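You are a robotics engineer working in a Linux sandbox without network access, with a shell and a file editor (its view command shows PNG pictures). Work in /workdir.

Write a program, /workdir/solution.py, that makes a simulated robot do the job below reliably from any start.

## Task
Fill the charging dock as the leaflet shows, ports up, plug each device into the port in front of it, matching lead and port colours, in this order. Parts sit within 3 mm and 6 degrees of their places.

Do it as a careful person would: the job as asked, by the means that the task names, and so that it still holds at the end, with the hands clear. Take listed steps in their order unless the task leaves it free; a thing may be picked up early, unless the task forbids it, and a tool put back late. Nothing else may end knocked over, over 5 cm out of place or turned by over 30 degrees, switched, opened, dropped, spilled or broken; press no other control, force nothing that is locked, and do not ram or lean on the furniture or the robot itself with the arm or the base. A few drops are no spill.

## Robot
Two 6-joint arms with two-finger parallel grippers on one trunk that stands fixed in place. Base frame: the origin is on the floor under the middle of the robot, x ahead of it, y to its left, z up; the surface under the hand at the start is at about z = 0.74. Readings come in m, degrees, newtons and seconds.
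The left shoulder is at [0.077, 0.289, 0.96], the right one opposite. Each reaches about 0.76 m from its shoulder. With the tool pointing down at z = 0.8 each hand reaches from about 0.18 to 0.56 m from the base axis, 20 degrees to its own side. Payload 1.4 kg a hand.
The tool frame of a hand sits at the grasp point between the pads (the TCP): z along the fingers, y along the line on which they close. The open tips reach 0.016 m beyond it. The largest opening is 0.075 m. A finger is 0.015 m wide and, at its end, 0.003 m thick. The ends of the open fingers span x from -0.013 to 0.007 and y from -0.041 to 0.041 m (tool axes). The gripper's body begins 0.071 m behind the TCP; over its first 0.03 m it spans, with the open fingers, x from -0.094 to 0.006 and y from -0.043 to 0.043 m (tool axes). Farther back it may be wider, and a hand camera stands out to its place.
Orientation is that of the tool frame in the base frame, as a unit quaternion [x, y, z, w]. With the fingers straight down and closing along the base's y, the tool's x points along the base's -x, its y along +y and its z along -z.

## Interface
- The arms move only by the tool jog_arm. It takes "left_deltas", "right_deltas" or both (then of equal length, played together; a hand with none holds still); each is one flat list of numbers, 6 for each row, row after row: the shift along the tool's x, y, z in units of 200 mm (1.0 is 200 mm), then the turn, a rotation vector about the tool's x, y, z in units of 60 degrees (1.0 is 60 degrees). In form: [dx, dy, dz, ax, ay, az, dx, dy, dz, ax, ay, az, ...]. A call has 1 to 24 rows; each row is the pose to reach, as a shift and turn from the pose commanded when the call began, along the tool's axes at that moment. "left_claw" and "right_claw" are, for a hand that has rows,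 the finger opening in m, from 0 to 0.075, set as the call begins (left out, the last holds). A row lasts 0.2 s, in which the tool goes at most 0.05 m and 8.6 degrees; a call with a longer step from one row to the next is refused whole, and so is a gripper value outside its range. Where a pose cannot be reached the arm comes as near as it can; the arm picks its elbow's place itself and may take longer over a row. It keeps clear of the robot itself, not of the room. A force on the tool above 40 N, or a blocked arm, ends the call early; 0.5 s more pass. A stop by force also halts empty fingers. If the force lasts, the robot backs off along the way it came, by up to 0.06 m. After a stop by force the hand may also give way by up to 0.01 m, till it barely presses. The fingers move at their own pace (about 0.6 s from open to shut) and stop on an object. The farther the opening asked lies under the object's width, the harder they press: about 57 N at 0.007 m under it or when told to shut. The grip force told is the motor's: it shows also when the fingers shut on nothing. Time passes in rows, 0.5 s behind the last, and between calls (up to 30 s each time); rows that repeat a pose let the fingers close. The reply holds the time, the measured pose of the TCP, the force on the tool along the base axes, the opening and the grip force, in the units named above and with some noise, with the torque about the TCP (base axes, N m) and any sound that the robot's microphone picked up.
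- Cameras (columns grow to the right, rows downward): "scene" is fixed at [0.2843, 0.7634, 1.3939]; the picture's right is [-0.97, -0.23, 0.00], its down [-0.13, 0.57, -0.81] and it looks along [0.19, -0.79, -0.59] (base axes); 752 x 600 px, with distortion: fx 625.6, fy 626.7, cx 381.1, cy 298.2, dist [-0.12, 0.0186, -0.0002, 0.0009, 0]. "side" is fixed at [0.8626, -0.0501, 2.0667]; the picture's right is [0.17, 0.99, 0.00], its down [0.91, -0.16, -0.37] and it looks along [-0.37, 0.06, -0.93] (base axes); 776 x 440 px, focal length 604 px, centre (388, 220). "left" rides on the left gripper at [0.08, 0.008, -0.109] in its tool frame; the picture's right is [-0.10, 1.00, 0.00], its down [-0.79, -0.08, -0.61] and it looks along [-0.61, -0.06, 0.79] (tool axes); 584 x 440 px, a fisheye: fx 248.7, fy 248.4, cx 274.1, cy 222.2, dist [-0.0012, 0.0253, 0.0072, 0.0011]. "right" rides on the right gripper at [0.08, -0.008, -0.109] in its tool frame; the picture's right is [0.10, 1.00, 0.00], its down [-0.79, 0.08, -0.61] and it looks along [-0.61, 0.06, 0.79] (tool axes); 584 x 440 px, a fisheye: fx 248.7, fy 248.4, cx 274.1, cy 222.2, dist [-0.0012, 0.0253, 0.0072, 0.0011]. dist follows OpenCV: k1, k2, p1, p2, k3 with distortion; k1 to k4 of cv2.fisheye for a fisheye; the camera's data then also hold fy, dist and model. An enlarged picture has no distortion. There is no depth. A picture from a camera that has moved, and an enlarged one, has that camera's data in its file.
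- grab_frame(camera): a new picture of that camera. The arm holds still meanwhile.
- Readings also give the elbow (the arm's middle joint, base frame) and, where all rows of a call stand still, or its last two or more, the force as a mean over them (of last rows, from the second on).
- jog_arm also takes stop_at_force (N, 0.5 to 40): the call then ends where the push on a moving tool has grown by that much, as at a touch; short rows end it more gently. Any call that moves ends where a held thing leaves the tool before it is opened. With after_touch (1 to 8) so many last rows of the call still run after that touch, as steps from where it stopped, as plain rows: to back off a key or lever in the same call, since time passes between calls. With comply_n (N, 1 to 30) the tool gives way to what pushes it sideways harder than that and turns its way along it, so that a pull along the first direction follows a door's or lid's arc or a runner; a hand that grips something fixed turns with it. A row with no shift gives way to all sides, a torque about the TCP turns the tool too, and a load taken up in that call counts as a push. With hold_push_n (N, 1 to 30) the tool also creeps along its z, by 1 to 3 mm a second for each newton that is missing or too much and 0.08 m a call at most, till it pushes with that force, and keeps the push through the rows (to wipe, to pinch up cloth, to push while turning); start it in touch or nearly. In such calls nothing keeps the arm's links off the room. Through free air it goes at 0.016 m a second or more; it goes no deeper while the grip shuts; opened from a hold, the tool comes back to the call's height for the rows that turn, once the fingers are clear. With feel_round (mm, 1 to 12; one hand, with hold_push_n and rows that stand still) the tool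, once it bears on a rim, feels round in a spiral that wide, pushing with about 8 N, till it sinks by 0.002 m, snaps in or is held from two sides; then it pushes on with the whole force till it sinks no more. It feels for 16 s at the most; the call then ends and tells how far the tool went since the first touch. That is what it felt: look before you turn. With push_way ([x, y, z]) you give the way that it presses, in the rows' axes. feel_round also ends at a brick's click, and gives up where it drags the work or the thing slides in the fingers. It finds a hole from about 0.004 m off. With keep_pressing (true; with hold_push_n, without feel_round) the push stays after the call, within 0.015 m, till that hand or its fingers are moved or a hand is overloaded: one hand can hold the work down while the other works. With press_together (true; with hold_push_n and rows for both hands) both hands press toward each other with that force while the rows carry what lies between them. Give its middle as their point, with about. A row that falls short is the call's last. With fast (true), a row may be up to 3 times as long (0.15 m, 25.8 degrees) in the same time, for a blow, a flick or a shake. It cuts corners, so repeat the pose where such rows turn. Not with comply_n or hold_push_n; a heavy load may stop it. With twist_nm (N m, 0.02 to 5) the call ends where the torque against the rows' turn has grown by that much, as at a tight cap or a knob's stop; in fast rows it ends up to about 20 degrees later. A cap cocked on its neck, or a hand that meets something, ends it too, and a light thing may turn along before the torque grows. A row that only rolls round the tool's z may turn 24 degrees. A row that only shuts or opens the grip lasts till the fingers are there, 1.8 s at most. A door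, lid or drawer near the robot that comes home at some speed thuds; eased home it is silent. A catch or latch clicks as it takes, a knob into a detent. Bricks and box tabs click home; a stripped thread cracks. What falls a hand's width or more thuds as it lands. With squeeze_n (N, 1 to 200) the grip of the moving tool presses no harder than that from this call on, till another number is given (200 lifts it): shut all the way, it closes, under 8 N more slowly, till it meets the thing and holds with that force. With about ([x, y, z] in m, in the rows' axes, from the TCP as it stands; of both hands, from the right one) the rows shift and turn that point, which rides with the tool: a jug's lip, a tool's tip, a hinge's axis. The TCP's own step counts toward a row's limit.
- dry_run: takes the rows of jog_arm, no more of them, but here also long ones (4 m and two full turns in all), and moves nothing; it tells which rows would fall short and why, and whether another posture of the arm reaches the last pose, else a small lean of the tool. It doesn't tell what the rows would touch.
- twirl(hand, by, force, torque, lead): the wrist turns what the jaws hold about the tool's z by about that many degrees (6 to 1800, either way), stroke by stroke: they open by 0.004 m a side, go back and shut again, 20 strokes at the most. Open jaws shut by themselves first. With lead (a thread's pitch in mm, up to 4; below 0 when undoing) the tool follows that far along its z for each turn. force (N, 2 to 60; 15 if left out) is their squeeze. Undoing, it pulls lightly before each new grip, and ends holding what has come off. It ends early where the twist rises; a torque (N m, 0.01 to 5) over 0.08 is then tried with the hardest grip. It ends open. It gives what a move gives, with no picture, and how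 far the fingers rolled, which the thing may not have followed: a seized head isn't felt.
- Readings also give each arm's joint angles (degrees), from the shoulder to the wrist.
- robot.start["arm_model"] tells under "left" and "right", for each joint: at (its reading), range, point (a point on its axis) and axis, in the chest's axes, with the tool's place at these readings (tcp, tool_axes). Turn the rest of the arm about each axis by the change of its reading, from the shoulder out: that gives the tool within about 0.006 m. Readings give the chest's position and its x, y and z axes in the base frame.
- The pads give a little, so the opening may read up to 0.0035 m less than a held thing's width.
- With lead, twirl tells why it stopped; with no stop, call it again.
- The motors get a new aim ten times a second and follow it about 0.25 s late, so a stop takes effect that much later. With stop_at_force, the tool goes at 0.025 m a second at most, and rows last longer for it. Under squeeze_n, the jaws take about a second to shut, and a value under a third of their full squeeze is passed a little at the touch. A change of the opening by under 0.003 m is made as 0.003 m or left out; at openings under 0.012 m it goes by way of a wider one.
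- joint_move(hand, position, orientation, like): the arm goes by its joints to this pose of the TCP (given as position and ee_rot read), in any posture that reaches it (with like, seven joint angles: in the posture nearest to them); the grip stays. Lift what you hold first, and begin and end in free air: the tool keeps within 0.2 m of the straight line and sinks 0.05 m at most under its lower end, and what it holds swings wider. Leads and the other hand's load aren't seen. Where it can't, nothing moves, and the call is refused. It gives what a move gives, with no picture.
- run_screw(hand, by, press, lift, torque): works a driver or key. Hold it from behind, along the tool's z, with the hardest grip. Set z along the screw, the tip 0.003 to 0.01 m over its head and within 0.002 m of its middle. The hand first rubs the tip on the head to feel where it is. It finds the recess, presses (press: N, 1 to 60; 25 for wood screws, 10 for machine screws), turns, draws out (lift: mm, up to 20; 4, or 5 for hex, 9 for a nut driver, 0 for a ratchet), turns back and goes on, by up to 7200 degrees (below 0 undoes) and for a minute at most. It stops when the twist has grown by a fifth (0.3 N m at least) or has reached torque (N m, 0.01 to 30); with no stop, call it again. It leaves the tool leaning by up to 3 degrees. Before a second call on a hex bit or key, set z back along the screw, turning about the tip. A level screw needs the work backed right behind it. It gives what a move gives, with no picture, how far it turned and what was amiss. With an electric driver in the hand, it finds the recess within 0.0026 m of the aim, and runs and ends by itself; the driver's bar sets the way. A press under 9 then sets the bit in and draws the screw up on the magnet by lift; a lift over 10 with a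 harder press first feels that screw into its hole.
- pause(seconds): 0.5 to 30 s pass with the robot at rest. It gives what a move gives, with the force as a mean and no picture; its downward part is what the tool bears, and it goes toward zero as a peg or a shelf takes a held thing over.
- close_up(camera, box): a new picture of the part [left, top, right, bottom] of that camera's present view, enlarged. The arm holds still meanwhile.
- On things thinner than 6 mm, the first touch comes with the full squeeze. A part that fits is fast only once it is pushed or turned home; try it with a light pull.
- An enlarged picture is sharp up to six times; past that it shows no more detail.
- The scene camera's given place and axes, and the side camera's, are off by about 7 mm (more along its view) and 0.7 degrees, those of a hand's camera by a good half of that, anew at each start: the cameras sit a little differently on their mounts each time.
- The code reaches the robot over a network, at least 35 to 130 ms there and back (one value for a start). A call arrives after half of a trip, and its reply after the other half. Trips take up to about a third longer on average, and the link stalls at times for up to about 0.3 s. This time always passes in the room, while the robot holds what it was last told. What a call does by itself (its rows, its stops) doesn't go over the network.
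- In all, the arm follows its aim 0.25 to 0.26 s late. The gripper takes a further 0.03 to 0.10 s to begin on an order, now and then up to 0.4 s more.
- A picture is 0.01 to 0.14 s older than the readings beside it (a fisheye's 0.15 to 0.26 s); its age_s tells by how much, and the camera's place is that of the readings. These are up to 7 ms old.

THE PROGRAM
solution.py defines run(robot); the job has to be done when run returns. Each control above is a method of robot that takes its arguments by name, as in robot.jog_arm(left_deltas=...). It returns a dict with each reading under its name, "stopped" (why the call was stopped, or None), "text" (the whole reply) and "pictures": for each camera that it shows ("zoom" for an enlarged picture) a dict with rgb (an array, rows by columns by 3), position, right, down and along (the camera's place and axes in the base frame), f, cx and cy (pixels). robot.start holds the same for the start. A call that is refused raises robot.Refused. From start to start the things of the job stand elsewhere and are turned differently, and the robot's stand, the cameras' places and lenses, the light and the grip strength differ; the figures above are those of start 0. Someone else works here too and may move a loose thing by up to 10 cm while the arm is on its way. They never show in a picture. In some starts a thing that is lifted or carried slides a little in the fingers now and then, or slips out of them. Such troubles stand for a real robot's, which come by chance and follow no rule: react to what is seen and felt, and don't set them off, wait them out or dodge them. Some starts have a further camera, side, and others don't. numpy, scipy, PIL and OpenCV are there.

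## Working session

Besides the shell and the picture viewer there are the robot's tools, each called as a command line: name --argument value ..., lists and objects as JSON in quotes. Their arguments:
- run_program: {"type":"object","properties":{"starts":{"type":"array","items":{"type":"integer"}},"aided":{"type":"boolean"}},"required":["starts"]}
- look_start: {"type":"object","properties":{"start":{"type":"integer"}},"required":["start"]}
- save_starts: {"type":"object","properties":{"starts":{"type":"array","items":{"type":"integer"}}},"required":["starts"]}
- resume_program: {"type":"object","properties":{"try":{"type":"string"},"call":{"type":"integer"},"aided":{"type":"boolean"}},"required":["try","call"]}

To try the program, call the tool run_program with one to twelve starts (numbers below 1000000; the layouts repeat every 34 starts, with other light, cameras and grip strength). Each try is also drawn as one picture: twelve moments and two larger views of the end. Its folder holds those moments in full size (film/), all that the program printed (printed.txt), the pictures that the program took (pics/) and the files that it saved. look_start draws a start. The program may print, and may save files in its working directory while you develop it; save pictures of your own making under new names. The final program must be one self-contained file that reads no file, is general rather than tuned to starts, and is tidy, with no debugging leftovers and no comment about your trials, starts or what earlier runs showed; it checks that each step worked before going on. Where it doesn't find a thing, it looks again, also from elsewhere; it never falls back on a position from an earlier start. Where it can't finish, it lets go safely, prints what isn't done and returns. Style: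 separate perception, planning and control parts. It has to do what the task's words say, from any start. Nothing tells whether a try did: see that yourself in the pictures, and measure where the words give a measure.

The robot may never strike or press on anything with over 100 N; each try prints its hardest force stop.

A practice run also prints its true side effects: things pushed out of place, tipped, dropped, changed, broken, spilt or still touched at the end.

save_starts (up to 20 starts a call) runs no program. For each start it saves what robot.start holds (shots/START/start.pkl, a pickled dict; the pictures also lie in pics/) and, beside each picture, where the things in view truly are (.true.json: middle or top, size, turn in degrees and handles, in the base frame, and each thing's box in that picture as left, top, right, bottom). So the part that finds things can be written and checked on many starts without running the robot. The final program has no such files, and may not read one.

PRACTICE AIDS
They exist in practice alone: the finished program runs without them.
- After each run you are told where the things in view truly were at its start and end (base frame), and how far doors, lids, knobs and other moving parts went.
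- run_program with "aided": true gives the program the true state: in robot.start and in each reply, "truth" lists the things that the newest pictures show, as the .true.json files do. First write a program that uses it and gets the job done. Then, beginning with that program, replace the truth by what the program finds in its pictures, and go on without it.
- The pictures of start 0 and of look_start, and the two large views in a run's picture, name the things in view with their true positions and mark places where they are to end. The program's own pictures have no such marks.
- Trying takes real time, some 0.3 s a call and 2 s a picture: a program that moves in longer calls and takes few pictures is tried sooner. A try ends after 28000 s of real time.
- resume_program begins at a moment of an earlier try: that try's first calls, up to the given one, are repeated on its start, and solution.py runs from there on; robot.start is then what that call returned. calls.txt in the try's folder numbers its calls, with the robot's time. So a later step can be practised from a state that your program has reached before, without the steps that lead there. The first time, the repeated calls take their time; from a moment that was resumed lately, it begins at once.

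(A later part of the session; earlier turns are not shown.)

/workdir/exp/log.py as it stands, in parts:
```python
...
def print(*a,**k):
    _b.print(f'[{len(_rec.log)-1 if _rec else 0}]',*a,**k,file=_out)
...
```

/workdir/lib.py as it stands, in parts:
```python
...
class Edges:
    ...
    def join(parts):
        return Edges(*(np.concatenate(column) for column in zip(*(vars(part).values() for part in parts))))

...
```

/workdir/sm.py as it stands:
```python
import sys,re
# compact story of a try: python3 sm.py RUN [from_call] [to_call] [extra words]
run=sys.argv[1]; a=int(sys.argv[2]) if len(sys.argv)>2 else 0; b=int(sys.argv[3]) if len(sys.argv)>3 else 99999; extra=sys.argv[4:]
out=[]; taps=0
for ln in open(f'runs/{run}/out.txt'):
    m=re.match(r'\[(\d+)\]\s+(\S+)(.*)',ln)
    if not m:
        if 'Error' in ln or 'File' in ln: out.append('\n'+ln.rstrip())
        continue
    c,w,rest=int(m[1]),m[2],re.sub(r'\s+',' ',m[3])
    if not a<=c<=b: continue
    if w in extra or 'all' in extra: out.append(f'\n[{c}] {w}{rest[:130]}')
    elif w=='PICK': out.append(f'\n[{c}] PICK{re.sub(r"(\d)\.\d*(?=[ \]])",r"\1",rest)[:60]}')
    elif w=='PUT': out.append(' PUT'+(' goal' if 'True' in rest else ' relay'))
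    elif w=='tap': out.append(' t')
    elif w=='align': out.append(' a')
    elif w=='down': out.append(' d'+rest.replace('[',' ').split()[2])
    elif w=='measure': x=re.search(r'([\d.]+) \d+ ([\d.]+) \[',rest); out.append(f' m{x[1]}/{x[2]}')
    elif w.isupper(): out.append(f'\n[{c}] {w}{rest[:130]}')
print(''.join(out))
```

run_program --starts '[34,35,39,40,42,43,46,49,54,58,61,62]'

```text
start 34: the program ran to its end; ended at 1936 s after 1097 calls; force stops 0; side effects: cd blue lead c is still touched; cd blue lead is still touched; picture: runs/024_start34/film.png
truly, at the start (base frame, m): dock divider middle [0.389, 0.297, 0.775], turned -97.0 degrees; dock divider middle [0.384, 0.261, 0.775], turned -97.0 degrees; dock divider middle [0.38, 0.225, 0.775], turned -97.0 degrees; dock divider middle [0.376, 0.19, 0.775], turned -97.0 degrees; dock divider middle [0.372, 0.154, 0.775], turned -97.0 degrees; small phone middle [0.368, 0.118, 0.807], turned -97.0 degrees; big battery pack middle [0.487, 0.314, 0.792], turned 104.0 degrees; slim battery pack middle [0.602, 0.2, 0.786], turned -121.0 degrees; pocket speaker middle [0.57, 0.378, 0.78], turned 93.0 degrees; short red lead middle [0.239, -0.275, 0.742]; wide red plug middle [0.268, -0.177, 0.744], turned -24.0 degrees; narrow red plug middle [0.282, -0.19, 0.744], turned -16.0 degrees; short white lead middle [0.605, -0.23, 0.742]; wide white plug middle [0.583, -0.131, 0.744], turned 2.0 degrees; narrow white plug middle [0.621, -0.131, 0.744], turned 2.0 degrees; short blue lead middle [0.341, -0.258, 0.742]
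truly, at the end (base frame, m): dock divider middle [0.502, -0.05, 0.79], turned -90.0 degrees; dock divider middle [0.502, -0.106, 0.79], turned -90.0 degrees; dock divider middle [0.502, 0.006, 0.79], turned -91.0 degrees; dock divider middle [0.502, -0.163, 0.79], turned -90.0 degrees; dock divider middle [0.502, 0.062, 0.79], turned -90.0 degrees; small phone middle [0.502, 0.034, 0.816], turned -89.0 degrees; big battery pack middle [0.502, -0.022, 0.806], turned 89.0 degrees; slim battery pack middle [0.502, -0.078, 0.8], turned -91.0 degrees; pocket speaker middle [0.502, -0.134, 0.794], turned -90.0 degrees; short red lead middle [0.462, 0.026, 0.848]; wide red plug middle [0.432, 0.034, 0.785], turned 91.0 degrees; narrow red plug middle [0.502, 0.034, 0.888], turned -90.0 degrees; short white lead middle [0.398, 0.012, 0.782]; wide white plug middle [0.432, -0.022, 0.785], turned 90.0 degrees; narrow white plug middle [0.339, -0.087, 0.747], turned 154.0 degrees; short blue lead middle [0.495, -0.088, 0.854]
bot.jog_arm(**{f"{self.name}_deltas": deltas}, **options)
  File "solution.py", line 2754, in call
    if _tm.time()-_T0>_LIMIT: raise KeyboardInterrupt
                              ^^^^^^^^^^^^^^^^^^^^^^^
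KeyboardInterrupt
[1097] real 2700 cpu 241

start 35: the program ran to its end; ended at 2106 s after 1089 calls; force stops 0; side effects: none; picture: runs/024_start35/film.png
truly, at the start (base frame, m): dock divider middle [0.443, 0.4, 0.775], turned -94.0 degrees; dock divider middle [0.44, 0.364, 0.775], turned -94.0 degrees; dock divider middle [0.438, 0.328, 0.775], turned -94.0 degrees; dock divider middle [0.436, 0.292, 0.775], turned -94.0 degrees; dock divider middle [0.433, 0.256, 0.775], turned -94.0 degrees; small phone middle [0.431, 0.22, 0.807], turned -94.0 degrees; big battery pack middle [0.583, 0.325, 0.792], turned 57.0 degrees; slim battery pack middle [0.564, -0.087, 0.786], turned 11.0 degrees; pocket speaker middle [0.407, 0.153, 0.78], turned -155.0 degrees; short red lead middle [0.326, -0.214, 0.742]; wide red plug middle [0.353, -0.116, 0.744], turned -26.0 degrees; narrow red plug middle [0.386, -0.134, 0.744], turned -26.0 degrees; short white lead middle [0.621, -0.258, 0.742]; wide white plug middle [0.66, -0.164, 0.744], turned -33.0 degrees; narrow white plug middle [0.691, -0.186, 0.744], turned -34.0 degrees; short blue lead middle [0.542, -0.244, 0.746]
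truly, at the end (base frame, m): dock divider middle [0.502, -0.112, 0.79], turned -90.0 degrees; dock divider middle [0.502, -0.056, 0.79], turned -90.0 degrees; dock divider middle [0.502, 0.0, 0.79], turned -90.0 degrees; dock divider middle [0.502, 0.056, 0.79], turned -91.0 degrees; dock divider middle [0.502, 0.111, 0.79], turned -90.0 degrees; small phone middle [0.503, 0.086, 0.816], turned -90.0 degrees; big battery pack middle [0.503, 0.027, 0.806], turned 90.0 degrees; slim battery pack middle [0.502, -0.029, 0.8], turned 90.0 degrees; pocket speaker middle [0.502, -0.084, 0.794], turned 90.0 degrees; short red lead middle [0.453, 0.121, 0.885]; wide red plug middle [0.432, 0.084, 0.785], turned 91.0 degrees; narrow red plug middle [0.502, 0.087, 0.888], turned -90.0 degrees; short white lead middle [0.366, -0.006, 0.771]; wide white plug middle [0.432, 0.028, 0.785], turned 91.0 degrees; narrow white plug middle [0.325, -0.145, 0.748], turned 162.0 degrees; short blue lead middle [0.542, -0.244, 0.746]
           ~~~~~~~~~~~~~~~~~~~^^^^^^^^^^^^^^^^^^^^^^^^^^^
  File "solution.py", line 2754, in call
    if _tm.time()-_T0>_LIMIT: raise KeyboardInterrupt
                              ^^^^^^^^^^^^^^^^^^^^^^^
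KeyboardInterrupt
[1089] real 2701 cpu 284

start 39: the program ran to its end; ended at 1755 s after 1008 calls; force stops 2, the hardest at 41 N; side effects: none; picture: runs/024_start39/film.png
truly, at the start (base frame, m): dock divider middle [0.437, 0.194, 0.775], turned -77.0 degrees; dock divider middle [0.445, 0.159, 0.775], turned -77.0 degrees; dock divider middle [0.453, 0.124, 0.775], turned -77.0 degrees; dock divider middle [0.461, 0.089, 0.775], turned -77.0 degrees; dock divider middle [0.469, 0.054, 0.775], turned -77.0 degrees; small phone middle [0.477, 0.019, 0.807], turned -77.0 degrees; big battery pack middle [0.416, -0.106, 0.792], turned 87.0 degrees; slim battery pack middle [0.534, 0.279, 0.786], turned 81.0 degrees; pocket speaker middle [0.624, -0.057, 0.78], turned -84.0 degrees; short red lead middle [0.396, -0.502, 0.742]; wide red plug middle [0.406, -0.401, 0.744], turned -17.0 degrees; narrow red plug middle [0.442, -0.413, 0.744], turned -17.0 degrees; short white lead middle [0.687, -0.535, 0.742]; wide white plug middle [0.674, -0.435, 0.744], turned -3.0 degrees; narrow white plug middle [0.712, -0.438, 0.744], turned -4.0 degrees; short blue lead middle [0.462, -0.398, 0.744]
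truly, at the end (base frame, m): dock divider middle [0.552, -0.145, 0.79], turned -90.0 degrees; dock divider middle [0.552, -0.199, 0.79], turned -90.0 degrees; dock divider middle [0.552, -0.256, 0.79], turned -90.0 degrees; dock divider middle [0.552, -0.313, 0.79], turned -90.0 degrees; dock divider middle [0.552, -0.088, 0.79], turned -89.0 degrees; small phone middle [0.553, -0.116, 0.816], turned -90.0 degrees; big battery pack middle [0.552, -0.172, 0.806], turned 90.0 degrees; slim battery pack middle [0.552, -0.229, 0.8], turned -90.0 degrees; pocket speaker middle [0.551, -0.284, 0.794], turned -89.0 degrees; short red lead middle [0.481, -0.165, 0.808]; wide red plug middle [0.482, -0.116, 0.785], turned -91.0 degrees; narrow red plug middle [0.509, -0.123, 0.793], turned 176.0 degrees; short white lead middle [0.45, -0.128, 0.782]; wide white plug middle [0.482, -0.172, 0.785], turned 89.0 degrees; narrow white plug middle [0.373, -0.218, 0.747], turned 143.0 degrees; short blue lead middle [0.324, -0.295, 0.743]
bot.jog_arm(**{f"{self.name}_deltas": deltas}, **options)
  File "solution.py", line 2754, in call
    if _tm.time()-_T0>_LIMIT: raise KeyboardInterrupt
                              ^^^^^^^^^^^^^^^^^^^^^^^
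KeyboardInterrupt
[1008] real 2701 cpu 238

start 40: the program ran to its end; ended at 1726 s after 969 calls; force stops 1, the hardest at 40 N; side effects: none; picture: runs/024_start40/film.png
truly, at the start (base frame, m): dock divider middle [0.392, 0.164, 0.775], turned -82.0 degrees; dock divider middle [0.397, 0.129, 0.775], turned -82.0 degrees; dock divider middle [0.402, 0.093, 0.775], turned -82.0 degrees; dock divider middle [0.407, 0.057, 0.775], turned -82.0 degrees; dock divider middle [0.412, 0.022, 0.775], turned -82.0 degrees; small phone middle [0.417, -0.014, 0.807], turned -82.0 degrees; big battery pack middle [0.502, 0.075, 0.792], turned 157.0 degrees; slim battery pack middle [0.623, -0.28, 0.786], turned -106.0 degrees; pocket speaker middle [0.466, 0.233, 0.78], turned -13.0 degrees; short red lead middle [0.375, -0.553, 0.742]; wide red plug middle [0.384, -0.452, 0.744], turned -17.0 degrees; narrow red plug middle [0.42, -0.464, 0.744], turned -17.0 degrees; short white lead middle [0.658, -0.447, 0.742]; wide white plug middle [0.66, -0.345, 0.744], turned -12.0 degrees; narrow white plug middle [0.696, -0.354, 0.744], turned -12.0 degrees; short blue lead middle [0.556, -0.446, 0.742]
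truly, at the end (base frame, m): dock divider middle [0.502, -0.145, 0.79], turned -90.0 degrees; dock divider middle [0.502, -0.2, 0.79], turned -90.0 degrees; dock divider middle [0.502, -0.256, 0.79], turned -89.0 degrees; dock divider middle [0.502, -0.311, 0.79], turned -90.0 degrees; dock divider middle [0.502, -0.088, 0.79], turned -90.0 degrees; small phone middle [0.502, -0.116, 0.816], turned -90.0 degrees; big battery pack middle [0.503, -0.171, 0.806], turned 90.0 degrees; slim battery pack middle [0.502, -0.228, 0.8], turned -90.0 degrees; pocket speaker middle [0.502, -0.285, 0.794], turned 90.0 degrees; short red lead middle [0.497, -0.162, 0.874]; wide red plug middle [0.514, -0.277, 0.84], turned 89.0 degrees; narrow red plug middle [0.502, -0.116, 0.888], turned -89.0 degrees; short white lead middle [0.378, -0.123, 0.784]; wide white plug middle [0.432, -0.172, 0.785], turned -90.0 degrees; narrow white plug middle [0.368, -0.208, 0.746], turned -179.0 degrees; short blue lead middle [0.474, -0.293, 0.815]
obot.jog_arm(**{f"{self.name}_deltas": deltas}, **options)
  File "solution.py", line 2754, in call
    if _tm.time()-_T0>_LIMIT: raise KeyboardInterrupt
                              ^^^^^^^^^^^^^^^^^^^^^^^
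KeyboardInterrupt
[969] real 2701 cpu 246

start 42: the program ran to its end; ended at 1828 s after 947 calls; force stops 3, the hardest at 46 N; side effects: cd blue lead a is still touched; cd red lead is still touched; cd blue lead is still touched; picture: runs/024_start42/film.png
truly, at the start (base frame, m): dock divider middle [0.531, 0.228, 0.775], turned -114.0 degrees; dock divider middle [0.516, 0.195, 0.775], turned -114.0 degrees; dock divider middle [0.502, 0.162, 0.775], turned -114.0 degrees; dock divider middle [0.487, 0.129, 0.775], turned -114.0 degrees; dock divider middle [0.472, 0.096, 0.775], turned -114.0 degrees; small phone middle [0.458, 0.063, 0.807], turned -114.0 degrees; big battery pack middle [0.582, -0.141, 0.792], turned -171.0 degrees; slim battery pack middle [0.373, 0.344, 0.786], turned 105.0 degrees; pocket speaker middle [0.632, -0.07, 0.78], turned -100.0 degrees; short red lead middle [0.336, -0.458, 0.742]; wide red plug middle [0.38, -0.366, 0.744], turned -37.0 degrees; narrow red plug middle [0.41, -0.39, 0.744], turned -37.0 degrees; short white lead middle [0.728, -0.398, 0.742]; wide white plug middle [0.679, -0.309, 0.744], turned 18.0 degrees; narrow white plug middle [0.715, -0.298, 0.744], turned 18.0 degrees; short blue lead middle [0.635, -0.354, 0.742]
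truly, at the end (base frame, m): dock divider middle [0.502, -0.261, 0.79], turned -90.0 degrees; dock divider middle [0.502, -0.206, 0.79], turned -90.0 degrees; dock divider middle [0.502, -0.15, 0.79], turned -90.0 degrees; dock divider middle [0.502, -0.094, 0.79], turned -91.0 degrees; dock divider middle [0.502, -0.038, 0.79], turned -90.0 degrees; small phone middle [0.498, -0.07, 0.818], turned -90.0 degrees; big battery pack middle [0.502, -0.123, 0.806], turned -90.0 degrees; slim battery pack middle [0.501, -0.179, 0.8], turned -90.0 degrees; pocket speaker middle [0.501, -0.234, 0.794], turned -90.0 degrees; short red lead middle [0.423, -0.065, 0.884]; wide red plug middle [0.432, -0.066, 0.785], turned 89.0 degrees; narrow red plug middle [0.492, -0.075, 0.889], turned 92.0 degrees; short white lead middle [0.42, -0.126, 0.78]; wide white plug middle [0.432, -0.122, 0.785], turned -91.0 degrees; narrow white plug middle [0.387, -0.244, 0.744], turned 164.0 degrees; short blue lead middle [0.45, -0.246, 0.809]
obot.jog_arm(**{f"{self.name}_deltas": deltas}, **options)
  File "solution.py", line 2754, in call
    if _tm.time()-_T0>_LIMIT: raise KeyboardInterrupt
                              ^^^^^^^^^^^^^^^^^^^^^^^
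KeyboardInterrupt
[947] real 2705 cpu 244

start 43: the program ran to its end; ended at 1784 s after 985 calls; force stops 0; side effects: cd blue lead c is still touched; picture: runs/024_start43/film.png
truly, at the start (base frame, m): dock divider middle [0.444, 0.305, 0.775], turned -94.0 degrees; dock divider middle [0.441, 0.269, 0.775], turned -94.0 degrees; dock divider middle [0.439, 0.233, 0.775], turned -94.0 degrees; dock divider middle [0.436, 0.197, 0.775], turned -94.0 degrees; dock divider middle [0.434, 0.161, 0.775], turned -94.0 degrees; small phone middle [0.432, 0.126, 0.807], turned -94.0 degrees; big battery pack middle [0.574, 0.265, 0.792], turned -112.0 degrees; slim battery pack middle [0.331, 0.037, 0.786], turned 127.0 degrees; pocket speaker middle [0.535, 0.108, 0.78], turned 46.0 degrees; short red lead middle [0.347, -0.316, 0.746]; wide red plug middle [0.339, -0.215, 0.744], turned -7.0 degrees; narrow red plug middle [0.377, -0.221, 0.744], turned -7.0 degrees; short white lead middle [0.618, -0.381, 0.743]; wide white plug middle [0.63, -0.28, 0.744], turned -15.0 degrees; narrow white plug middle [0.666, -0.292, 0.744], turned -18.0 degrees; short blue lead middle [0.348, -0.376, 0.742]
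truly, at the end (base frame, m): dock divider middle [0.502, -0.1, 0.79], turned -90.0 degrees; dock divider middle [0.502, -0.044, 0.79], turned -90.0 degrees; dock divider middle [0.502, -0.213, 0.79], turned -90.0 degrees; dock divider middle [0.502, -0.156, 0.79], turned -90.0 degrees; dock divider middle [0.502, 0.011, 0.79], turned -90.0 degrees; small phone middle [0.502, -0.016, 0.816], turned -90.0 degrees; big battery pack middle [0.502, -0.072, 0.806], turned -89.0 degrees; slim battery pack middle [0.504, -0.127, 0.801], turned 90.0 degrees; pocket speaker middle [0.503, -0.184, 0.794], turned 90.0 degrees; short red lead middle [0.467, -0.027, 0.844]; wide red plug middle [0.432, -0.016, 0.785], turned 90.0 degrees; narrow red plug middle [0.502, -0.016, 0.888], turned -90.0 degrees; short white lead middle [0.455, -0.079, 0.839]; wide white plug middle [0.432, -0.072, 0.785], turned -89.0 degrees; narrow white plug middle [0.502, -0.072, 0.868], turned 94.0 degrees; short blue lead middle [0.497, -0.1, 0.878]
obot.jog_arm(**{f"{self.name}_deltas": deltas}, **options)
  File "solution.py", line 2754, in call
    if _tm.time()-_T0>_LIMIT: raise KeyboardInterrupt
                              ^^^^^^^^^^^^^^^^^^^^^^^
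KeyboardInterrupt
[985] real 2708 cpu 209

start 46: the program ran to its end; ended at 2185 s after 1235 calls; force stops 0; side effects: cd white lead c is still touched; picture: runs/024_start46/film.png
truly, at the start (base frame, m): dock divider middle [0.446, 0.276, 0.775], turned -63.0 degrees; dock divider middle [0.462, 0.244, 0.775], turned -63.0 degrees; dock divider middle [0.479, 0.213, 0.775], turned -63.0 degrees; dock divider middle [0.495, 0.181, 0.775], turned -63.0 degrees; dock divider middle [0.512, 0.149, 0.775], turned -63.0 degrees; small phone middle [0.529, 0.117, 0.807], turned -63.0 degrees; big battery pack middle [0.395, -0.125, 0.792], turned 173.0 degrees; slim battery pack middle [0.426, -0.006, 0.786], turned -95.0 degrees; pocket speaker middle [0.654, 0.097, 0.78], turned -177.0 degrees; short red lead middle [0.304, -0.351, 0.742]; wide red plug middle [0.33, -0.253, 0.744], turned -25.0 degrees; narrow red plug middle [0.363, -0.27, 0.744], turned -25.0 degrees; short white lead middle [0.665, -0.399, 0.742]; wide white plug middle [0.712, -0.309, 0.744], turned -39.0 degrees; narrow white plug middle [0.741, -0.334, 0.744], turned -39.0 degrees; short blue lead middle [0.611, -0.324, 0.743]
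truly, at the end (base frame, m): dock divider middle [0.552, -0.044, 0.79], turned -90.0 degrees; dock divider middle [0.552, -0.1, 0.79], turned -90.0 degrees; dock divider middle [0.552, -0.156, 0.79], turned -90.0 degrees; dock divider middle [0.552, -0.213, 0.79], turned -90.0 degrees; dock divider middle [0.552, 0.012, 0.79], turned -91.0 degrees; small phone middle [0.551, -0.014, 0.816], turned -90.0 degrees; big battery pack middle [0.552, -0.072, 0.806], turned 90.0 degrees; slim battery pack middle [0.552, -0.128, 0.8], turned -89.0 degrees; pocket speaker middle [0.552, -0.184, 0.794], turned 90.0 degrees; short red lead middle [0.542, 0.009, 0.859]; wide red plug middle [0.482, -0.016, 0.785], turned 89.0 degrees; narrow red plug middle [0.552, -0.011, 0.888], turned -91.0 degrees; short white lead middle [0.42, -0.065, 0.783]; wide white plug middle [0.482, -0.072, 0.785], turned 90.0 degrees; narrow white plug middle [0.369, -0.162, 0.768], turned 154.0 degrees; short blue lead middle [0.611, -0.324, 0.743]
bot.jog_arm(**{f"{self.name}_deltas": deltas}, **options)
  File "solution.py", line 2754, in call
    if _tm.time()-_T0>_LIMIT: raise KeyboardInterrupt
                              ^^^^^^^^^^^^^^^^^^^^^^^
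KeyboardInterrupt
[1235] real 2703 cpu 286

start 49: the program ran to its end; ended at 869 s after 501 calls; force stops 0; side effects: none; picture: runs/024_start49/film.png
truly, at the start (base frame, m): dock divider middle [0.569, 0.278, 0.775], turned -95.0 degrees; dock divider middle [0.566, 0.242, 0.775], turned -95.0 degrees; dock divider middle [0.563, 0.206, 0.775], turned -95.0 degrees; dock divider middle [0.56, 0.17, 0.775], turned -95.0 degrees; dock divider middle [0.557, 0.134, 0.775], turned -95.0 degrees; small phone middle [0.554, 0.098, 0.807], turned -95.0 degrees; big battery pack middle [0.37, -0.039, 0.792], turned -90.0 degrees; slim battery pack middle [0.429, -0.164, 0.786], turned 70.0 degrees; pocket speaker middle [0.577, 0.357, 0.78], turned 170.0 degrees; short red lead middle [0.43, -0.401, 0.742]; wide red plug middle [0.424, -0.299, 0.744], turned -8.0 degrees; narrow red plug middle [0.461, -0.306, 0.744], turned -8.0 degrees; short white lead middle [0.701, -0.465, 0.742]; wide white plug middle [0.667, -0.369, 0.744], turned 9.0 degrees; narrow white plug middle [0.704, -0.364, 0.744], turned 9.0 degrees; short blue lead middle [0.385, -0.315, 0.742]
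truly, at the end (base frame, m): dock divider middle [0.552, -0.156, 0.79], turned -90.0 degrees; dock divider middle [0.552, -0.213, 0.79], turned -90.0 degrees; dock divider middle [0.562, 0.206, 0.775], turned -95.0 degrees; dock divider middle [0.552, -0.1, 0.79], turned -90.0 degrees; dock divider middle [0.556, 0.135, 0.775], turned -95.0 degrees; small phone middle [0.552, -0.017, 0.816], turned -90.0 degrees; big battery pack middle [0.37, -0.039, 0.792], turned -90.0 degrees; slim battery pack middle [0.429, -0.164, 0.786], turned 70.0 degrees; pocket speaker middle [0.577, 0.357, 0.78], turned 170.0 degrees; short red lead middle [0.43, -0.401, 0.742]; wide red plug middle [0.424, -0.299, 0.744], turned -8.0 degrees; narrow red plug middle [0.461, -0.306, 0.744], turned -8.0 degrees; short white lead middle [0.701, -0.465, 0.742]; wide white plug middle [0.667, -0.369, 0.744], turned 9.0 degrees; narrow white plug middle [0.704, -0.364, 0.744], turned 9.0 degrees; short blue lead middle [0.385, -0.315, 0.742]
er
[501] Not in place: divider, divider, big battery pack, slim battery pack, speaker, wide red plug, narrow red plug, wide white plug, narrow white plug, wide blue plug, narrow blue plug, wide yellow plug, narrow yellow plug
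[501] real 1209 cpu 214

start 54: the program ran to its end; ended at 1859 s after 982 calls; force stops 0; side effects: cd white lead c is still touched; cd white lead is still touched; picture: runs/024_start54/film.png
truly, at the start (base frame, m): dock divider middle [0.424, 0.295, 0.775], turned -118.0 degrees; dock divider middle [0.408, 0.263, 0.775], turned -118.0 degrees; dock divider middle [0.391, 0.231, 0.775], turned -118.0 degrees; dock divider middle [0.374, 0.199, 0.775], turned -118.0 degrees; dock divider middle [0.358, 0.167, 0.775], turned -118.0 degrees; small phone middle [0.341, 0.135, 0.807], turned -118.0 degrees; big battery pack middle [0.553, 0.284, 0.792], turned 154.0 degrees; slim battery pack middle [0.558, 0.49, 0.786], turned -166.0 degrees; pocket speaker middle [0.652, 0.027, 0.78], turned 17.0 degrees; short red lead middle [0.257, -0.26, 0.742]; wide red plug middle [0.286, -0.163, 0.744], turned -27.0 degrees; narrow red plug middle [0.319, -0.181, 0.744], turned -27.0 degrees; short white lead middle [0.666, -0.224, 0.742]; wide white plug middle [0.646, -0.124, 0.744], turned 1.0 degrees; narrow white plug middle [0.684, -0.125, 0.744], turned 1.0 degrees; short blue lead middle [0.465, -0.346, 0.742]
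truly, at the end (base frame, m): dock divider middle [0.502, -0.112, 0.79], turned -90.0 degrees; dock divider middle [0.502, -0.056, 0.79], turned -90.0 degrees; dock divider middle [0.502, 0.0, 0.79], turned -90.0 degrees; dock divider middle [0.502, 0.056, 0.79], turned -90.0 degrees; dock divider middle [0.502, 0.111, 0.79], turned 90.0 degrees; small phone middle [0.502, 0.08, 0.816], turned -90.0 degrees; big battery pack middle [0.502, 0.027, 0.806], turned 90.0 degrees; slim battery pack middle [0.502, -0.028, 0.8], turned 90.0 degrees; pocket speaker middle [0.502, -0.085, 0.794], turned -90.0 degrees; short red lead middle [0.457, 0.085, 0.84]; wide red plug middle [0.432, 0.085, 0.786], turned 90.0 degrees; narrow red plug middle [0.502, 0.075, 0.89], turned -90.0 degrees; short white lead middle [0.465, 0.019, 0.845]; wide white plug middle [0.432, 0.028, 0.785], turned 91.0 degrees; narrow white plug middle [0.505, 0.027, 0.877], turned 55.0 degrees; short blue lead middle [0.465, -0.346, 0.742]
obot.jog_arm(**{f"{self.name}_deltas": deltas}, **options)
  File "solution.py", line 2754, in call
    if _tm.time()-_T0>_LIMIT: raise KeyboardInterrupt
                              ^^^^^^^^^^^^^^^^^^^^^^^
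KeyboardInterrupt
[982] real 2700 cpu 254

start 58: the program ran to its end; ended at 2191 s after 1126 calls; force stops 0; side effects: cd white lead c is still touched; cd white lead is still touched; picture: runs/024_start58/film.png
truly, at the start (base frame, m): dock divider middle [0.478, 0.393, 0.775], turned -89.0 degrees; dock divider middle [0.479, 0.357, 0.775], turned -89.0 degrees; dock divider middle [0.479, 0.321, 0.775], turned -89.0 degrees; dock divider middle [0.48, 0.285, 0.775], turned -89.0 degrees; dock divider middle [0.481, 0.249, 0.775], turned -89.0 degrees; small phone middle [0.482, 0.213, 0.807], turned -89.0 degrees; big battery pack middle [0.305, 0.115, 0.792], turned -149.0 degrees; slim battery pack middle [0.381, 0.38, 0.786], turned 25.0 degrees; pocket speaker middle [0.58, 0.06, 0.78], turned -117.0 degrees; short red lead middle [0.378, -0.262, 0.742]; wide red plug middle [0.394, -0.162, 0.744], turned -20.0 degrees; narrow red plug middle [0.429, -0.176, 0.744], turned -20.0 degrees; short white lead middle [0.714, -0.255, 0.742]; wide white plug middle [0.681, -0.159, 0.744], turned 9.0 degrees; narrow white plug middle [0.719, -0.155, 0.744], turned 9.0 degrees; short blue lead middle [0.502, -0.324, 0.742]
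truly, at the end (base frame, m): dock divider middle [0.502, 0.056, 0.79], turned -90.0 degrees; dock divider middle [0.502, 0.0, 0.79], turned -90.0 degrees; dock divider middle [0.502, -0.056, 0.79], turned -90.0 degrees; dock divider middle [0.502, -0.112, 0.79], turned -90.0 degrees; dock divider middle [0.502, 0.111, 0.79], turned 90.0 degrees; small phone middle [0.502, 0.084, 0.816], turned -90.0 degrees; big battery pack middle [0.502, 0.028, 0.806], turned -90.0 degrees; slim battery pack middle [0.502, -0.028, 0.8], turned 90.0 degrees; pocket speaker middle [0.503, -0.084, 0.794], turned -90.0 degrees; short red lead middle [0.385, 0.105, 0.796]; wide red plug middle [0.433, 0.084, 0.785], turned 91.0 degrees; narrow red plug middle [0.395, 0.023, 0.746], turned -6.0 degrees; short white lead middle [0.457, 0.033, 0.844]; wide white plug middle [0.432, 0.028, 0.785], turned -90.0 degrees; narrow white plug middle [0.502, 0.03, 0.883], turned 76.0 degrees; short blue lead middle [0.502, -0.324, 0.742]
bot.jog_arm(**{f"{self.name}_deltas": deltas}, **options)
  File "solution.py", line 2754, in call
    if _tm.time()-_T0>_LIMIT: raise KeyboardInterrupt
                              ^^^^^^^^^^^^^^^^^^^^^^^
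KeyboardInterrupt
[1126] real 2703 cpu 328

start 61: the program ran to its end; ended at 1448 s after 788 calls; force stops 4, the hardest at 60 N; side effects: none; picture: runs/024_start61/film.png
truly, at the start (base frame, m): dock divider middle [0.538, 0.248, 0.775], turned -85.0 degrees; dock divider middle [0.541, 0.212, 0.775], turned -85.0 degrees; dock divider middle [0.544, 0.176, 0.775], turned -85.0 degrees; dock divider middle [0.548, 0.14, 0.775], turned -85.0 degrees; dock divider middle [0.551, 0.104, 0.775], turned -85.0 degrees; small phone middle [0.554, 0.068, 0.807], turned -85.0 degrees; big battery pack middle [0.327, -0.098, 0.792], turned -164.0 degrees; slim battery pack middle [0.419, 0.06, 0.786], turned -137.0 degrees; pocket speaker middle [0.521, 0.372, 0.78], turned -106.0 degrees; short red lead middle [0.251, -0.323, 0.742]; wide red plug middle [0.276, -0.225, 0.744], turned -26.0 degrees; narrow red plug middle [0.31, -0.243, 0.744], turned -26.0 degrees; short white lead middle [0.733, -0.366, 0.742]; wide white plug middle [0.705, -0.27, 0.744], turned 2.0 degrees; narrow white plug middle [0.743, -0.264, 0.744], turned 2.0 degrees; short blue lead middle [0.596, -0.332, 0.742]
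truly, at the end (base frame, m): dock divider middle [0.502, -0.156, 0.79], turned -90.0 degrees; dock divider middle [0.502, -0.1, 0.79], turned -89.0 degrees; dock divider middle [0.502, -0.045, 0.79], turned -90.0 degrees; dock divider middle [0.502, -0.213, 0.79], turned -90.0 degrees; dock divider middle [0.502, 0.011, 0.79], turned -90.0 degrees; small phone middle [0.439, -0.009, 0.82], turned -36.0 degrees; big battery pack middle [0.503, -0.072, 0.806], turned 90.0 degrees; slim battery pack middle [0.502, -0.128, 0.8], turned 90.0 degrees; pocket speaker middle [0.502, -0.184, 0.794], turned 90.0 degrees; short red lead middle [0.436, 0.045, 0.809]; wide red plug middle [0.431, -0.015, 0.785], turned 90.0 degrees; narrow red plug middle [0.41, -0.013, 0.786], turned -106.0 degrees; short white lead middle [0.384, -0.12, 0.76]; wide white plug middle [0.362, -0.148, 0.754], turned 17.0 degrees; narrow white plug middle [0.322, -0.209, 0.747], turned 151.0 degrees; short blue lead middle [0.596, -0.332, 0.742]
is now the measured one
[782] ASIDE wide white plug inf [ 232.45 -296.    744.5 ]
[788] Not in place: narrow red plug, wide white plug, narrow white plug, wide blue plug, narrow blue plug, wide yellow plug, narrow yellow plug
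[788] real 2050 cpu 194

start 62: the program ran to its end; ended at 1659 s after 1011 calls; force stops 0; side effects: cd red lead c is still touched; cd bank is still touched; picture: runs/024_start62/film.png
truly, at the start (base frame, m): dock divider middle [0.431, 0.242, 0.775], turned -85.0 degrees; dock divider middle [0.435, 0.206, 0.775], turned -85.0 degrees; dock divider middle [0.438, 0.17, 0.775], turned -85.0 degrees; dock divider middle [0.441, 0.134, 0.775], turned -85.0 degrees; dock divider middle [0.445, 0.098, 0.775], turned -85.0 degrees; small phone middle [0.448, 0.063, 0.807], turned -85.0 degrees; big battery pack middle [0.635, -0.023, 0.792], turned -164.0 degrees; slim battery pack middle [0.565, 0.109, 0.786], turned 21.0 degrees; pocket speaker middle [0.561, 0.257, 0.78], turned -28.0 degrees; short red lead middle [0.411, -0.364, 0.742]; wide red plug middle [0.425, -0.264, 0.744], turned -19.0 degrees; narrow red plug middle [0.461, -0.277, 0.744], turned -19.0 degrees; short white lead middle [0.765, -0.38, 0.742]; wide white plug middle [0.724, -0.287, 0.744], turned 13.0 degrees; narrow white plug middle [0.761, -0.28, 0.744], turned 13.0 degrees; short blue lead middle [0.576, -0.403, 0.742]
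truly, at the end (base frame, m): dock divider middle [0.552, -0.045, 0.79], turned -90.0 degrees; dock divider middle [0.552, -0.1, 0.79], turned -90.0 degrees; dock divider middle [0.552, -0.156, 0.79], turned -90.0 degrees; dock divider middle [0.552, -0.213, 0.79], turned -90.0 degrees; dock divider middle [0.552, 0.012, 0.79], turned -91.0 degrees; small phone middle [0.503, -0.048, 0.802], turned -14.0 degrees; big battery pack middle [0.553, -0.071, 0.806], turned -90.0 degrees; slim battery pack middle [0.552, -0.128, 0.8], turned -90.0 degrees; pocket speaker middle [0.552, -0.184, 0.794], turned 90.0 degrees; short red lead middle [0.479, -0.014, 0.885]; wide red plug middle [0.482, -0.016, 0.785], turned 88.0 degrees; narrow red plug middle [0.542, -0.038, 0.85], turned 88.0 degrees; short white lead middle [0.765, -0.38, 0.742]; wide white plug middle [0.724, -0.287, 0.744], turned 13.0 degrees; narrow white plug middle [0.761, -0.28, 0.744], turned 13.0 degrees; short blue lead middle [0.576, -0.403, 0.742]
bot.jog_arm(**{f"{self.name}_deltas": deltas}, **options)
  File "solution.py", line 2754, in call
    if _tm.time()-_T0>_LIMIT: raise KeyboardInterrupt
                              ^^^^^^^^^^^^^^^^^^^^^^^
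KeyboardInterrupt
[1011] real 2702 cpu 185
```

```bash
cd /workdir; ls runs/024_start34/pics | wc -l; cat > sl.py <<'E'
import sys,re,glob
# one line a try: the story of the leads
for d in sorted(sum((glob.glob('runs/'+a) for a in sys.argv[1:]),[])):
    out=[]; on=False
    for ln in open(d+'/out.txt'):
        m=re.match(r'\[(\d+)\]\s+(\S+)(.*)',ln)
        if not m:
            if 'Error' in ln: out.append('!'+ln.strip()[:60])
            continue
        c,w,rest=int(m[1]),m[2],re.sub(r'\s+',' ',m[3])
        if w=='spot' and not on: on=True; out.append(f'|{c}|')
        if w=='SETBACK': out.append(f'<{c}{rest[:44].replace(" the "," ")}>')
        if not on: continue
        if w=='PICK':
            t=rest.replace('[',' ').replace(']',' ').split()
            out.append(f'{c}:{t[0][0].upper()}{t[1][0]}{t[4][0].upper()}{float(t[6]):.0f}' if 'plug' in rest else f'{c}:{t[0]}')
        elif w=='PUT' and 'True' not in rest: out.append('rel')
        elif w in('TUG','RAKE','NOTUG','GONE','ASIDE'): out.append(w.lower())
        elif w=='down' and ('True' in rest or 'False' in rest): out.append('OK' if 'True' in rest else 'x')
        elif w in('Not','The'): out.append('END '+w+rest[:70])
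        elif w=='real': out.append(f'({c} calls{rest})')
    print(d[-7:],' '.join(out))
E
python3 sl.py '024*'
```

```text
634
start34 |510| tug tug 582:WrL37 OK 627:NrL12 OK <701 white lead is nowhere to be seen> <742 white lead is nowhere to be seen> rake tug 845:WwR37 OK 878:WwR-33 <889 right arm was stopped: out of reach> OK <972 white lead is nowhere to be seen> tug 1041:WbR37 OK 1082:NbR29 1085:NbR20 (1097 calls 2700 cpu 241)
start35 |377| tug 418:WrL37 OK 466:NrL-22 OK tug tug 580:WwL37 OK <679 white lead is nowhere to be seen> 690:NwR-0 rel 712:NwR0 rel 738:NwR0 rel 762:NwR0 rel 786:NwR0 rel 809:NwR0 rel 831:NwR0 rel 853:NwR0 rel 875:NwR0 rel 897:NwR0 rel 920:NwR0 rel 942:NwR0 rel 964:NwR0 rel 987:NwR0 rel <999 white lead does not get to its place> 1009:NwR0 rel 1031:NwR0 rel 1053:NwR0 rel 1075:NwR0 rel (1089 calls 2701 cpu 284)
start39 |433| tug 474:WrR37 OK 518:NrR12 <553 right arm was stopped: stopped in row 5> <586 right arm was stopped: stopped in row 3> aside 609:NrR29 <640 right arm was stopped: stopped in row 5> x x x <731 right arm was stopped: stopped in row 5> aside <753 white lead is out of sight> tug 799:WwR37 OK <883 white lead is nowhere to be seen> <926 white lead is nowhere to be seen> <971 white lead is nowhere to be seen> tug (1008 calls 2701 cpu 238)
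start40 <282 left arm was stopped: stopped in row 5 > |442| tug 478:WrR37 OK <515 right arm was stopped: out of reach> 525:NrR-4 OK 560:NrR-26 568:NrR-25 <582 right arm was stopped: out of reach> rel <588 right arm was stopped: stopped in row 5> aside 604:NrR23 607:NrR29 x OK tug 720:WwR37 OK <806 white lead is nowhere to be seen> <811 right arm was stopped: out of reach> <871 white lead is nowhere to be seen> <876 right arm was stopped: out of reach> tug 930:WbR37 OK (969 calls 2701 cpu 246)
start42 |426| tug 463:WrR37 OK 507:NrR-25 rel 528:NrR29 OK 559:NrR-25 <578 narrow red plug is not in hand as i> <587 narrow red plug is not in hand as i> aside rel <596 right arm was stopped: stopped in row 1> aside 611:NrR0 rel 633:NrR29 OK rake tug 745:WwR37 OK <792 white lead is out of sight> <802 white lead is out of sight> <813 white lead is out of sight> <823 white lead is out of sight> tug 871:WbR37 <900 right arm was stopped: stopped in row 5> <924 right arm was stopped: stopped in row 5> aside (947 calls 2705 cpu 244)
start43 |428| tug 470:WrR37 OK 514:NrR-20 rel 535:NrL20 OK tug 652:WwR37 x OK 717:NwR-20 rel 739:NwR29 OK tug 831:WbR37 <859 right arm was stopped: stopped in row 5> rel 877:WbR25 884:WbR38 887:WbR36 OK 933:NbR-5 <961 right arm was stopped: stopped in row 5> <983 right arm was stopped: stopped in row 5> aside (985 calls 2708 cpu 209)
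start46 |556| tug 602:WrR37 OK 661:NrL12 OK tug 748:WwR37 OK 844:NwR0 850:NwR-16 rel <926 white lead is nowhere to be seen> 986:NwR0 rel 1062:NwR0 rel 1152:NwR0 rel 1222:NwR0 rel (1235 calls 2703 cpu 286)
start49 <203 left arm was stopped: out of reach> <372 no way for divider> <394 no way for divider> <414 no way for divider> <436 no way for divider> <458 no way for divider> <478 no way for divider> <501 no way for divider>
start54 |337| tug tug tug 442:WrL37 OK 490:NrL-22 <510 narrow red plug is not where it was> 521:NrR-20 rel tug 576:NrL20 OK 609:NrL-25 <632 left arm was stopped: out of reach> <633 no place for narrow red plug> aside notug <717 no way for narrow red plug> <749 white lead is nowhere to be seen> <780 white lead is nowhere to be seen> tug 861:WwR37 OK 905:NwR0 rel 927:NwR29 x (982 calls 2700 cpu 254)
start58 |362| tug 398:WrL37 OK 444:NrL-22 447:NrL-14 <463 narrow red plug is not where it was> notug <480 no way for narrow red plug> notug <496 no way for narrow red plug> notug <512 no way for narrow red plug> <551 white lead is out of sight> tug rake tug <735 white lead is nowhere to be seen> tug tug tug 947:WwL-22 rel tug tug tug 1065:WwL37 OK 1108:NwR12 (1126 calls 2703 cpu 328)
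start61 |475| 480:WrR29 rel 503:WrR37 OK 544:NrR12 OK 574:NrR-26 <606 right arm was stopped: out of reach> <607 no place for narrow red plug> aside <610 no place for narrow red plug> aside <612 no place for narrow red plug> aside aside <615 right arm was stopped: stopped in row 9> aside tug <647 right arm was stopped: stopped in row 4> rake tug 743:WwR37 <781 right arm was stopped: stopped in row 5> aside END Not in place: narrow red plug, wide white plug, narrow white plug, wide b (788 calls 2050 cpu 194)
start62 <395 no free way for arm> <396 no free way for arm> |526| tug 568:WrL37 OK 613:NrL21 x OK 664:NrL-51 <684 narrow red plug is not in hand as i> <693 left arm was stopped: out of reach> aside 714:NrR29 x x x x x x x <908 narrow red plug does not go in> x x x (1011 calls 2702 cpu 185)
```

```bash
cd /workdir && grep -h "SETBACK.*stopped in" runs/024*/out.txt | cut -c1-260 | sed 's/the right arm was stopped: //' | head -20; python3 sm.py 024_start39 540 553 press dip | cut -c1-120;  python3 sm.py 024_start43 845 860 press dip | cut -c1-120; python3 sm.py 024_start42 885 900 press dip | cut -c1-120; python3 sm.py 024_start61 770 781 press dip | cut -c1-120
```

```text
[553] SETBACK stopped in row 5 (right hand): the arm was blocked; the commanded pose is now the measured one
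[586] SETBACK stopped in row 3 (right hand): the force on the tool passed its limit at 40 N (the readings are from after the stop); the commanded pose is now the measured one
[640] SETBACK stopped in row 5 (right hand): the force on the tool passed its limit at 41 N (the readings are from after the stop); the commanded pose is now the measured one
[731] SETBACK stopped in row 5 (right hand): the arm was blocked; the commanded pose is now the measured one
[282] SETBACK the left arm was stopped: stopped in row 5 (left hand): the held thing left the tool; the commanded pose is now the measured one
[588] SETBACK stopped in row 5 (right hand): the force on the tool passed its limit at 40 N (the readings are from after the stop); the commanded pose is now the measured one
[596] SETBACK stopped in row 19 (right hand): the force on the tool passed its limit at 43 N (the readings are from after the stop); the commanded pose is now the measured one
[900] SETBACK stopped in row 5 (right hand): the arm was blocked; the commanded pose is now the measured one
[924] SETBACK stopped in row 5 (right hand): the arm was blocked; the commanded pose is now the measured one
[859] SETBACK stopped in row 5 (right hand): the arm was blocked; the commanded pose is now the measured one
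[961] SETBACK stopped in row 5 (right hand): the arm was blocked; the commanded pose is now the measured one
[983] SETBACK stopped in row 5 (right hand): the arm was blocked; the commanded pose is now the measured one
[615] SETBACK stopped in row 9 (right hand): the force on the tool passed its limit at 43 N (the readings are from after the stop); the commanded pose is now the measured one
[647] SETBACK stopped in row 4 (right hand): the held thing left the tool; the commanded pose is now the measured one
[781] SETBACK stopped in row 5 (right hand): the arm was blocked; the commanded pose is now the measured one

[548] dip [ 1.01 -0.75 7.01 0.27 -0.39 -0.25] [-0.3 0.5 2.3]
[549] press 5 [-0.87 -0.6 3.34 0.13 -0.14 -0.07] [2.2 1.2 5.2] False
[550] press 10 [-2.52 -0.49 -2.24 -0.26 0.66 -0.18] [-3.7 -2.5 14.6] False
[551] press 15 [-4.97 -0.73 -7.45 -0.54 1.16 -0.21] [-3.2 -1.2 19.4] False
[552] press 20 [ -6.34 -2.53 -13.2 -0.74 1.97 -0.2 ] [ 1.1 1. 21.9] False
[553] SETBACK the right arm was stopped: stopped in row 5 (right hand): the arm was blocked; the commanded pose is now t
  File "solution.py", line 1766, in slide
  File "solution.py", line 1752, in play
  File "solution.py", line 2754, in call

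[853] dip [ 1.45 0.49 7.68 0.47 -0.31 -0.14] [-1.2 -1.7 2.8]
[854] press 5 [ 0.87 0.38 6.16 0.25 -0.15 -0.01] [ 2.8 1.5 -0.1] False
[855] press 10 [-2.75 -1.8 2.09 0.13 0.27 0.18] [ 0.8 1.1 10.9] False
[856] press 15 [-3.52 -2.2 -0.17 -0.39 0.42 0.11] [-1.4 -0.9 18.6] False
[857] press 20 [-5.58 -2.71 -4.01 -0.92 1.09 0.3 ] [-1. 0.4 19.8] False
[858] press 24 [-6.82 -3.34 -6.53 -1.13 1.68 0.84] [ 2.1 2.2 22.4] False
[859] SETBACK the right arm was stopped: stopped in row 5 (right hand): the arm was blocked; the commanded pose is now t
  File "solution.py", line 2423, in put
  File "solution.py", line 2391, in press_home
  File "solution.py", line 1761, in play
  File "solution.py", line 1766, in slide
  File "solution.py", line 1752, in play
  File "solution.py", line 2754, in call

[893] dip [0.4 0.16 7.06 0.19 0.17 0.12] [-4.9 -1.3 5.2]
[894] press 5 [-1.13 0.41 5.3 0.03 0.27 0.16] [1.8 0.1 7.1] False
[895] press 10 [-3.09 -0.31 2.21 -0.02 0.53 0.26] [ 1.4 -0.1 7.9] False
[896] press 15 [-6.3 -2.38 -1.76 -0.33 1.54 0.1 ] [ 2.8 -0.6 11.7] False
[897] press 20 [-7.89 -2.23 -3.19 -0.23 1.54 0.15] [ 5.6 1.5 16. ] False
[898] press 24 [-10.03 -2.69 -6.29 -0.44 2.31 0.3 ] [ 7.3 2.5 14.9] False
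[899] press 27 [-11.36 -2.85 -9.42 -0.29 2.77 0.24] [13.6 3.3 13.1] False
[900] SETBACK the right arm was stopped: stopped in row 5 (right hand): the arm was blocked; the commanded pose is now t
  File "solution.py", line 2391, in press_home
  File "solution.py", line 1752, in play
  File "solution.py", line 2754, in call

[774] dip [ 0.25 -0.88 6.78 -0.01 0.12 0.02] [-0.9 -1.1 1.4]
[775] press 5 [-2.65 -3.35 1.29 -0.89 0.99 0.26] [-1.6 0.4 6.3] False
[776] press 10 [-3.84 -3.63 -0.65 -0.63 0.84 0.29] [-0.8 0.4 10.7] False
[777] press 15 [-5.77 -5.76 -3.26 -1.08 1.49 0.13] [-0.1 0.3 14.7] False
[778] press 20 [-6.97 -6.74 -5.36 -1.04 1.49 -0.12] [-2.6 -2. 18.8] False
[779] press 24 [-9.49 -8.12 -9.79 -1.34 2.22 0.1 ] [-1.4 -0.5 20.8] False
[780] press 27 [ -9.73 -8.97 -10.54 -1.46 2.47 -0.12] [ 0.8 0.7 21. ] False
[781] SETBACK the right arm was stopped: stopped in row 5 (right hand): the arm was blocked; the commanded pose is now t
```

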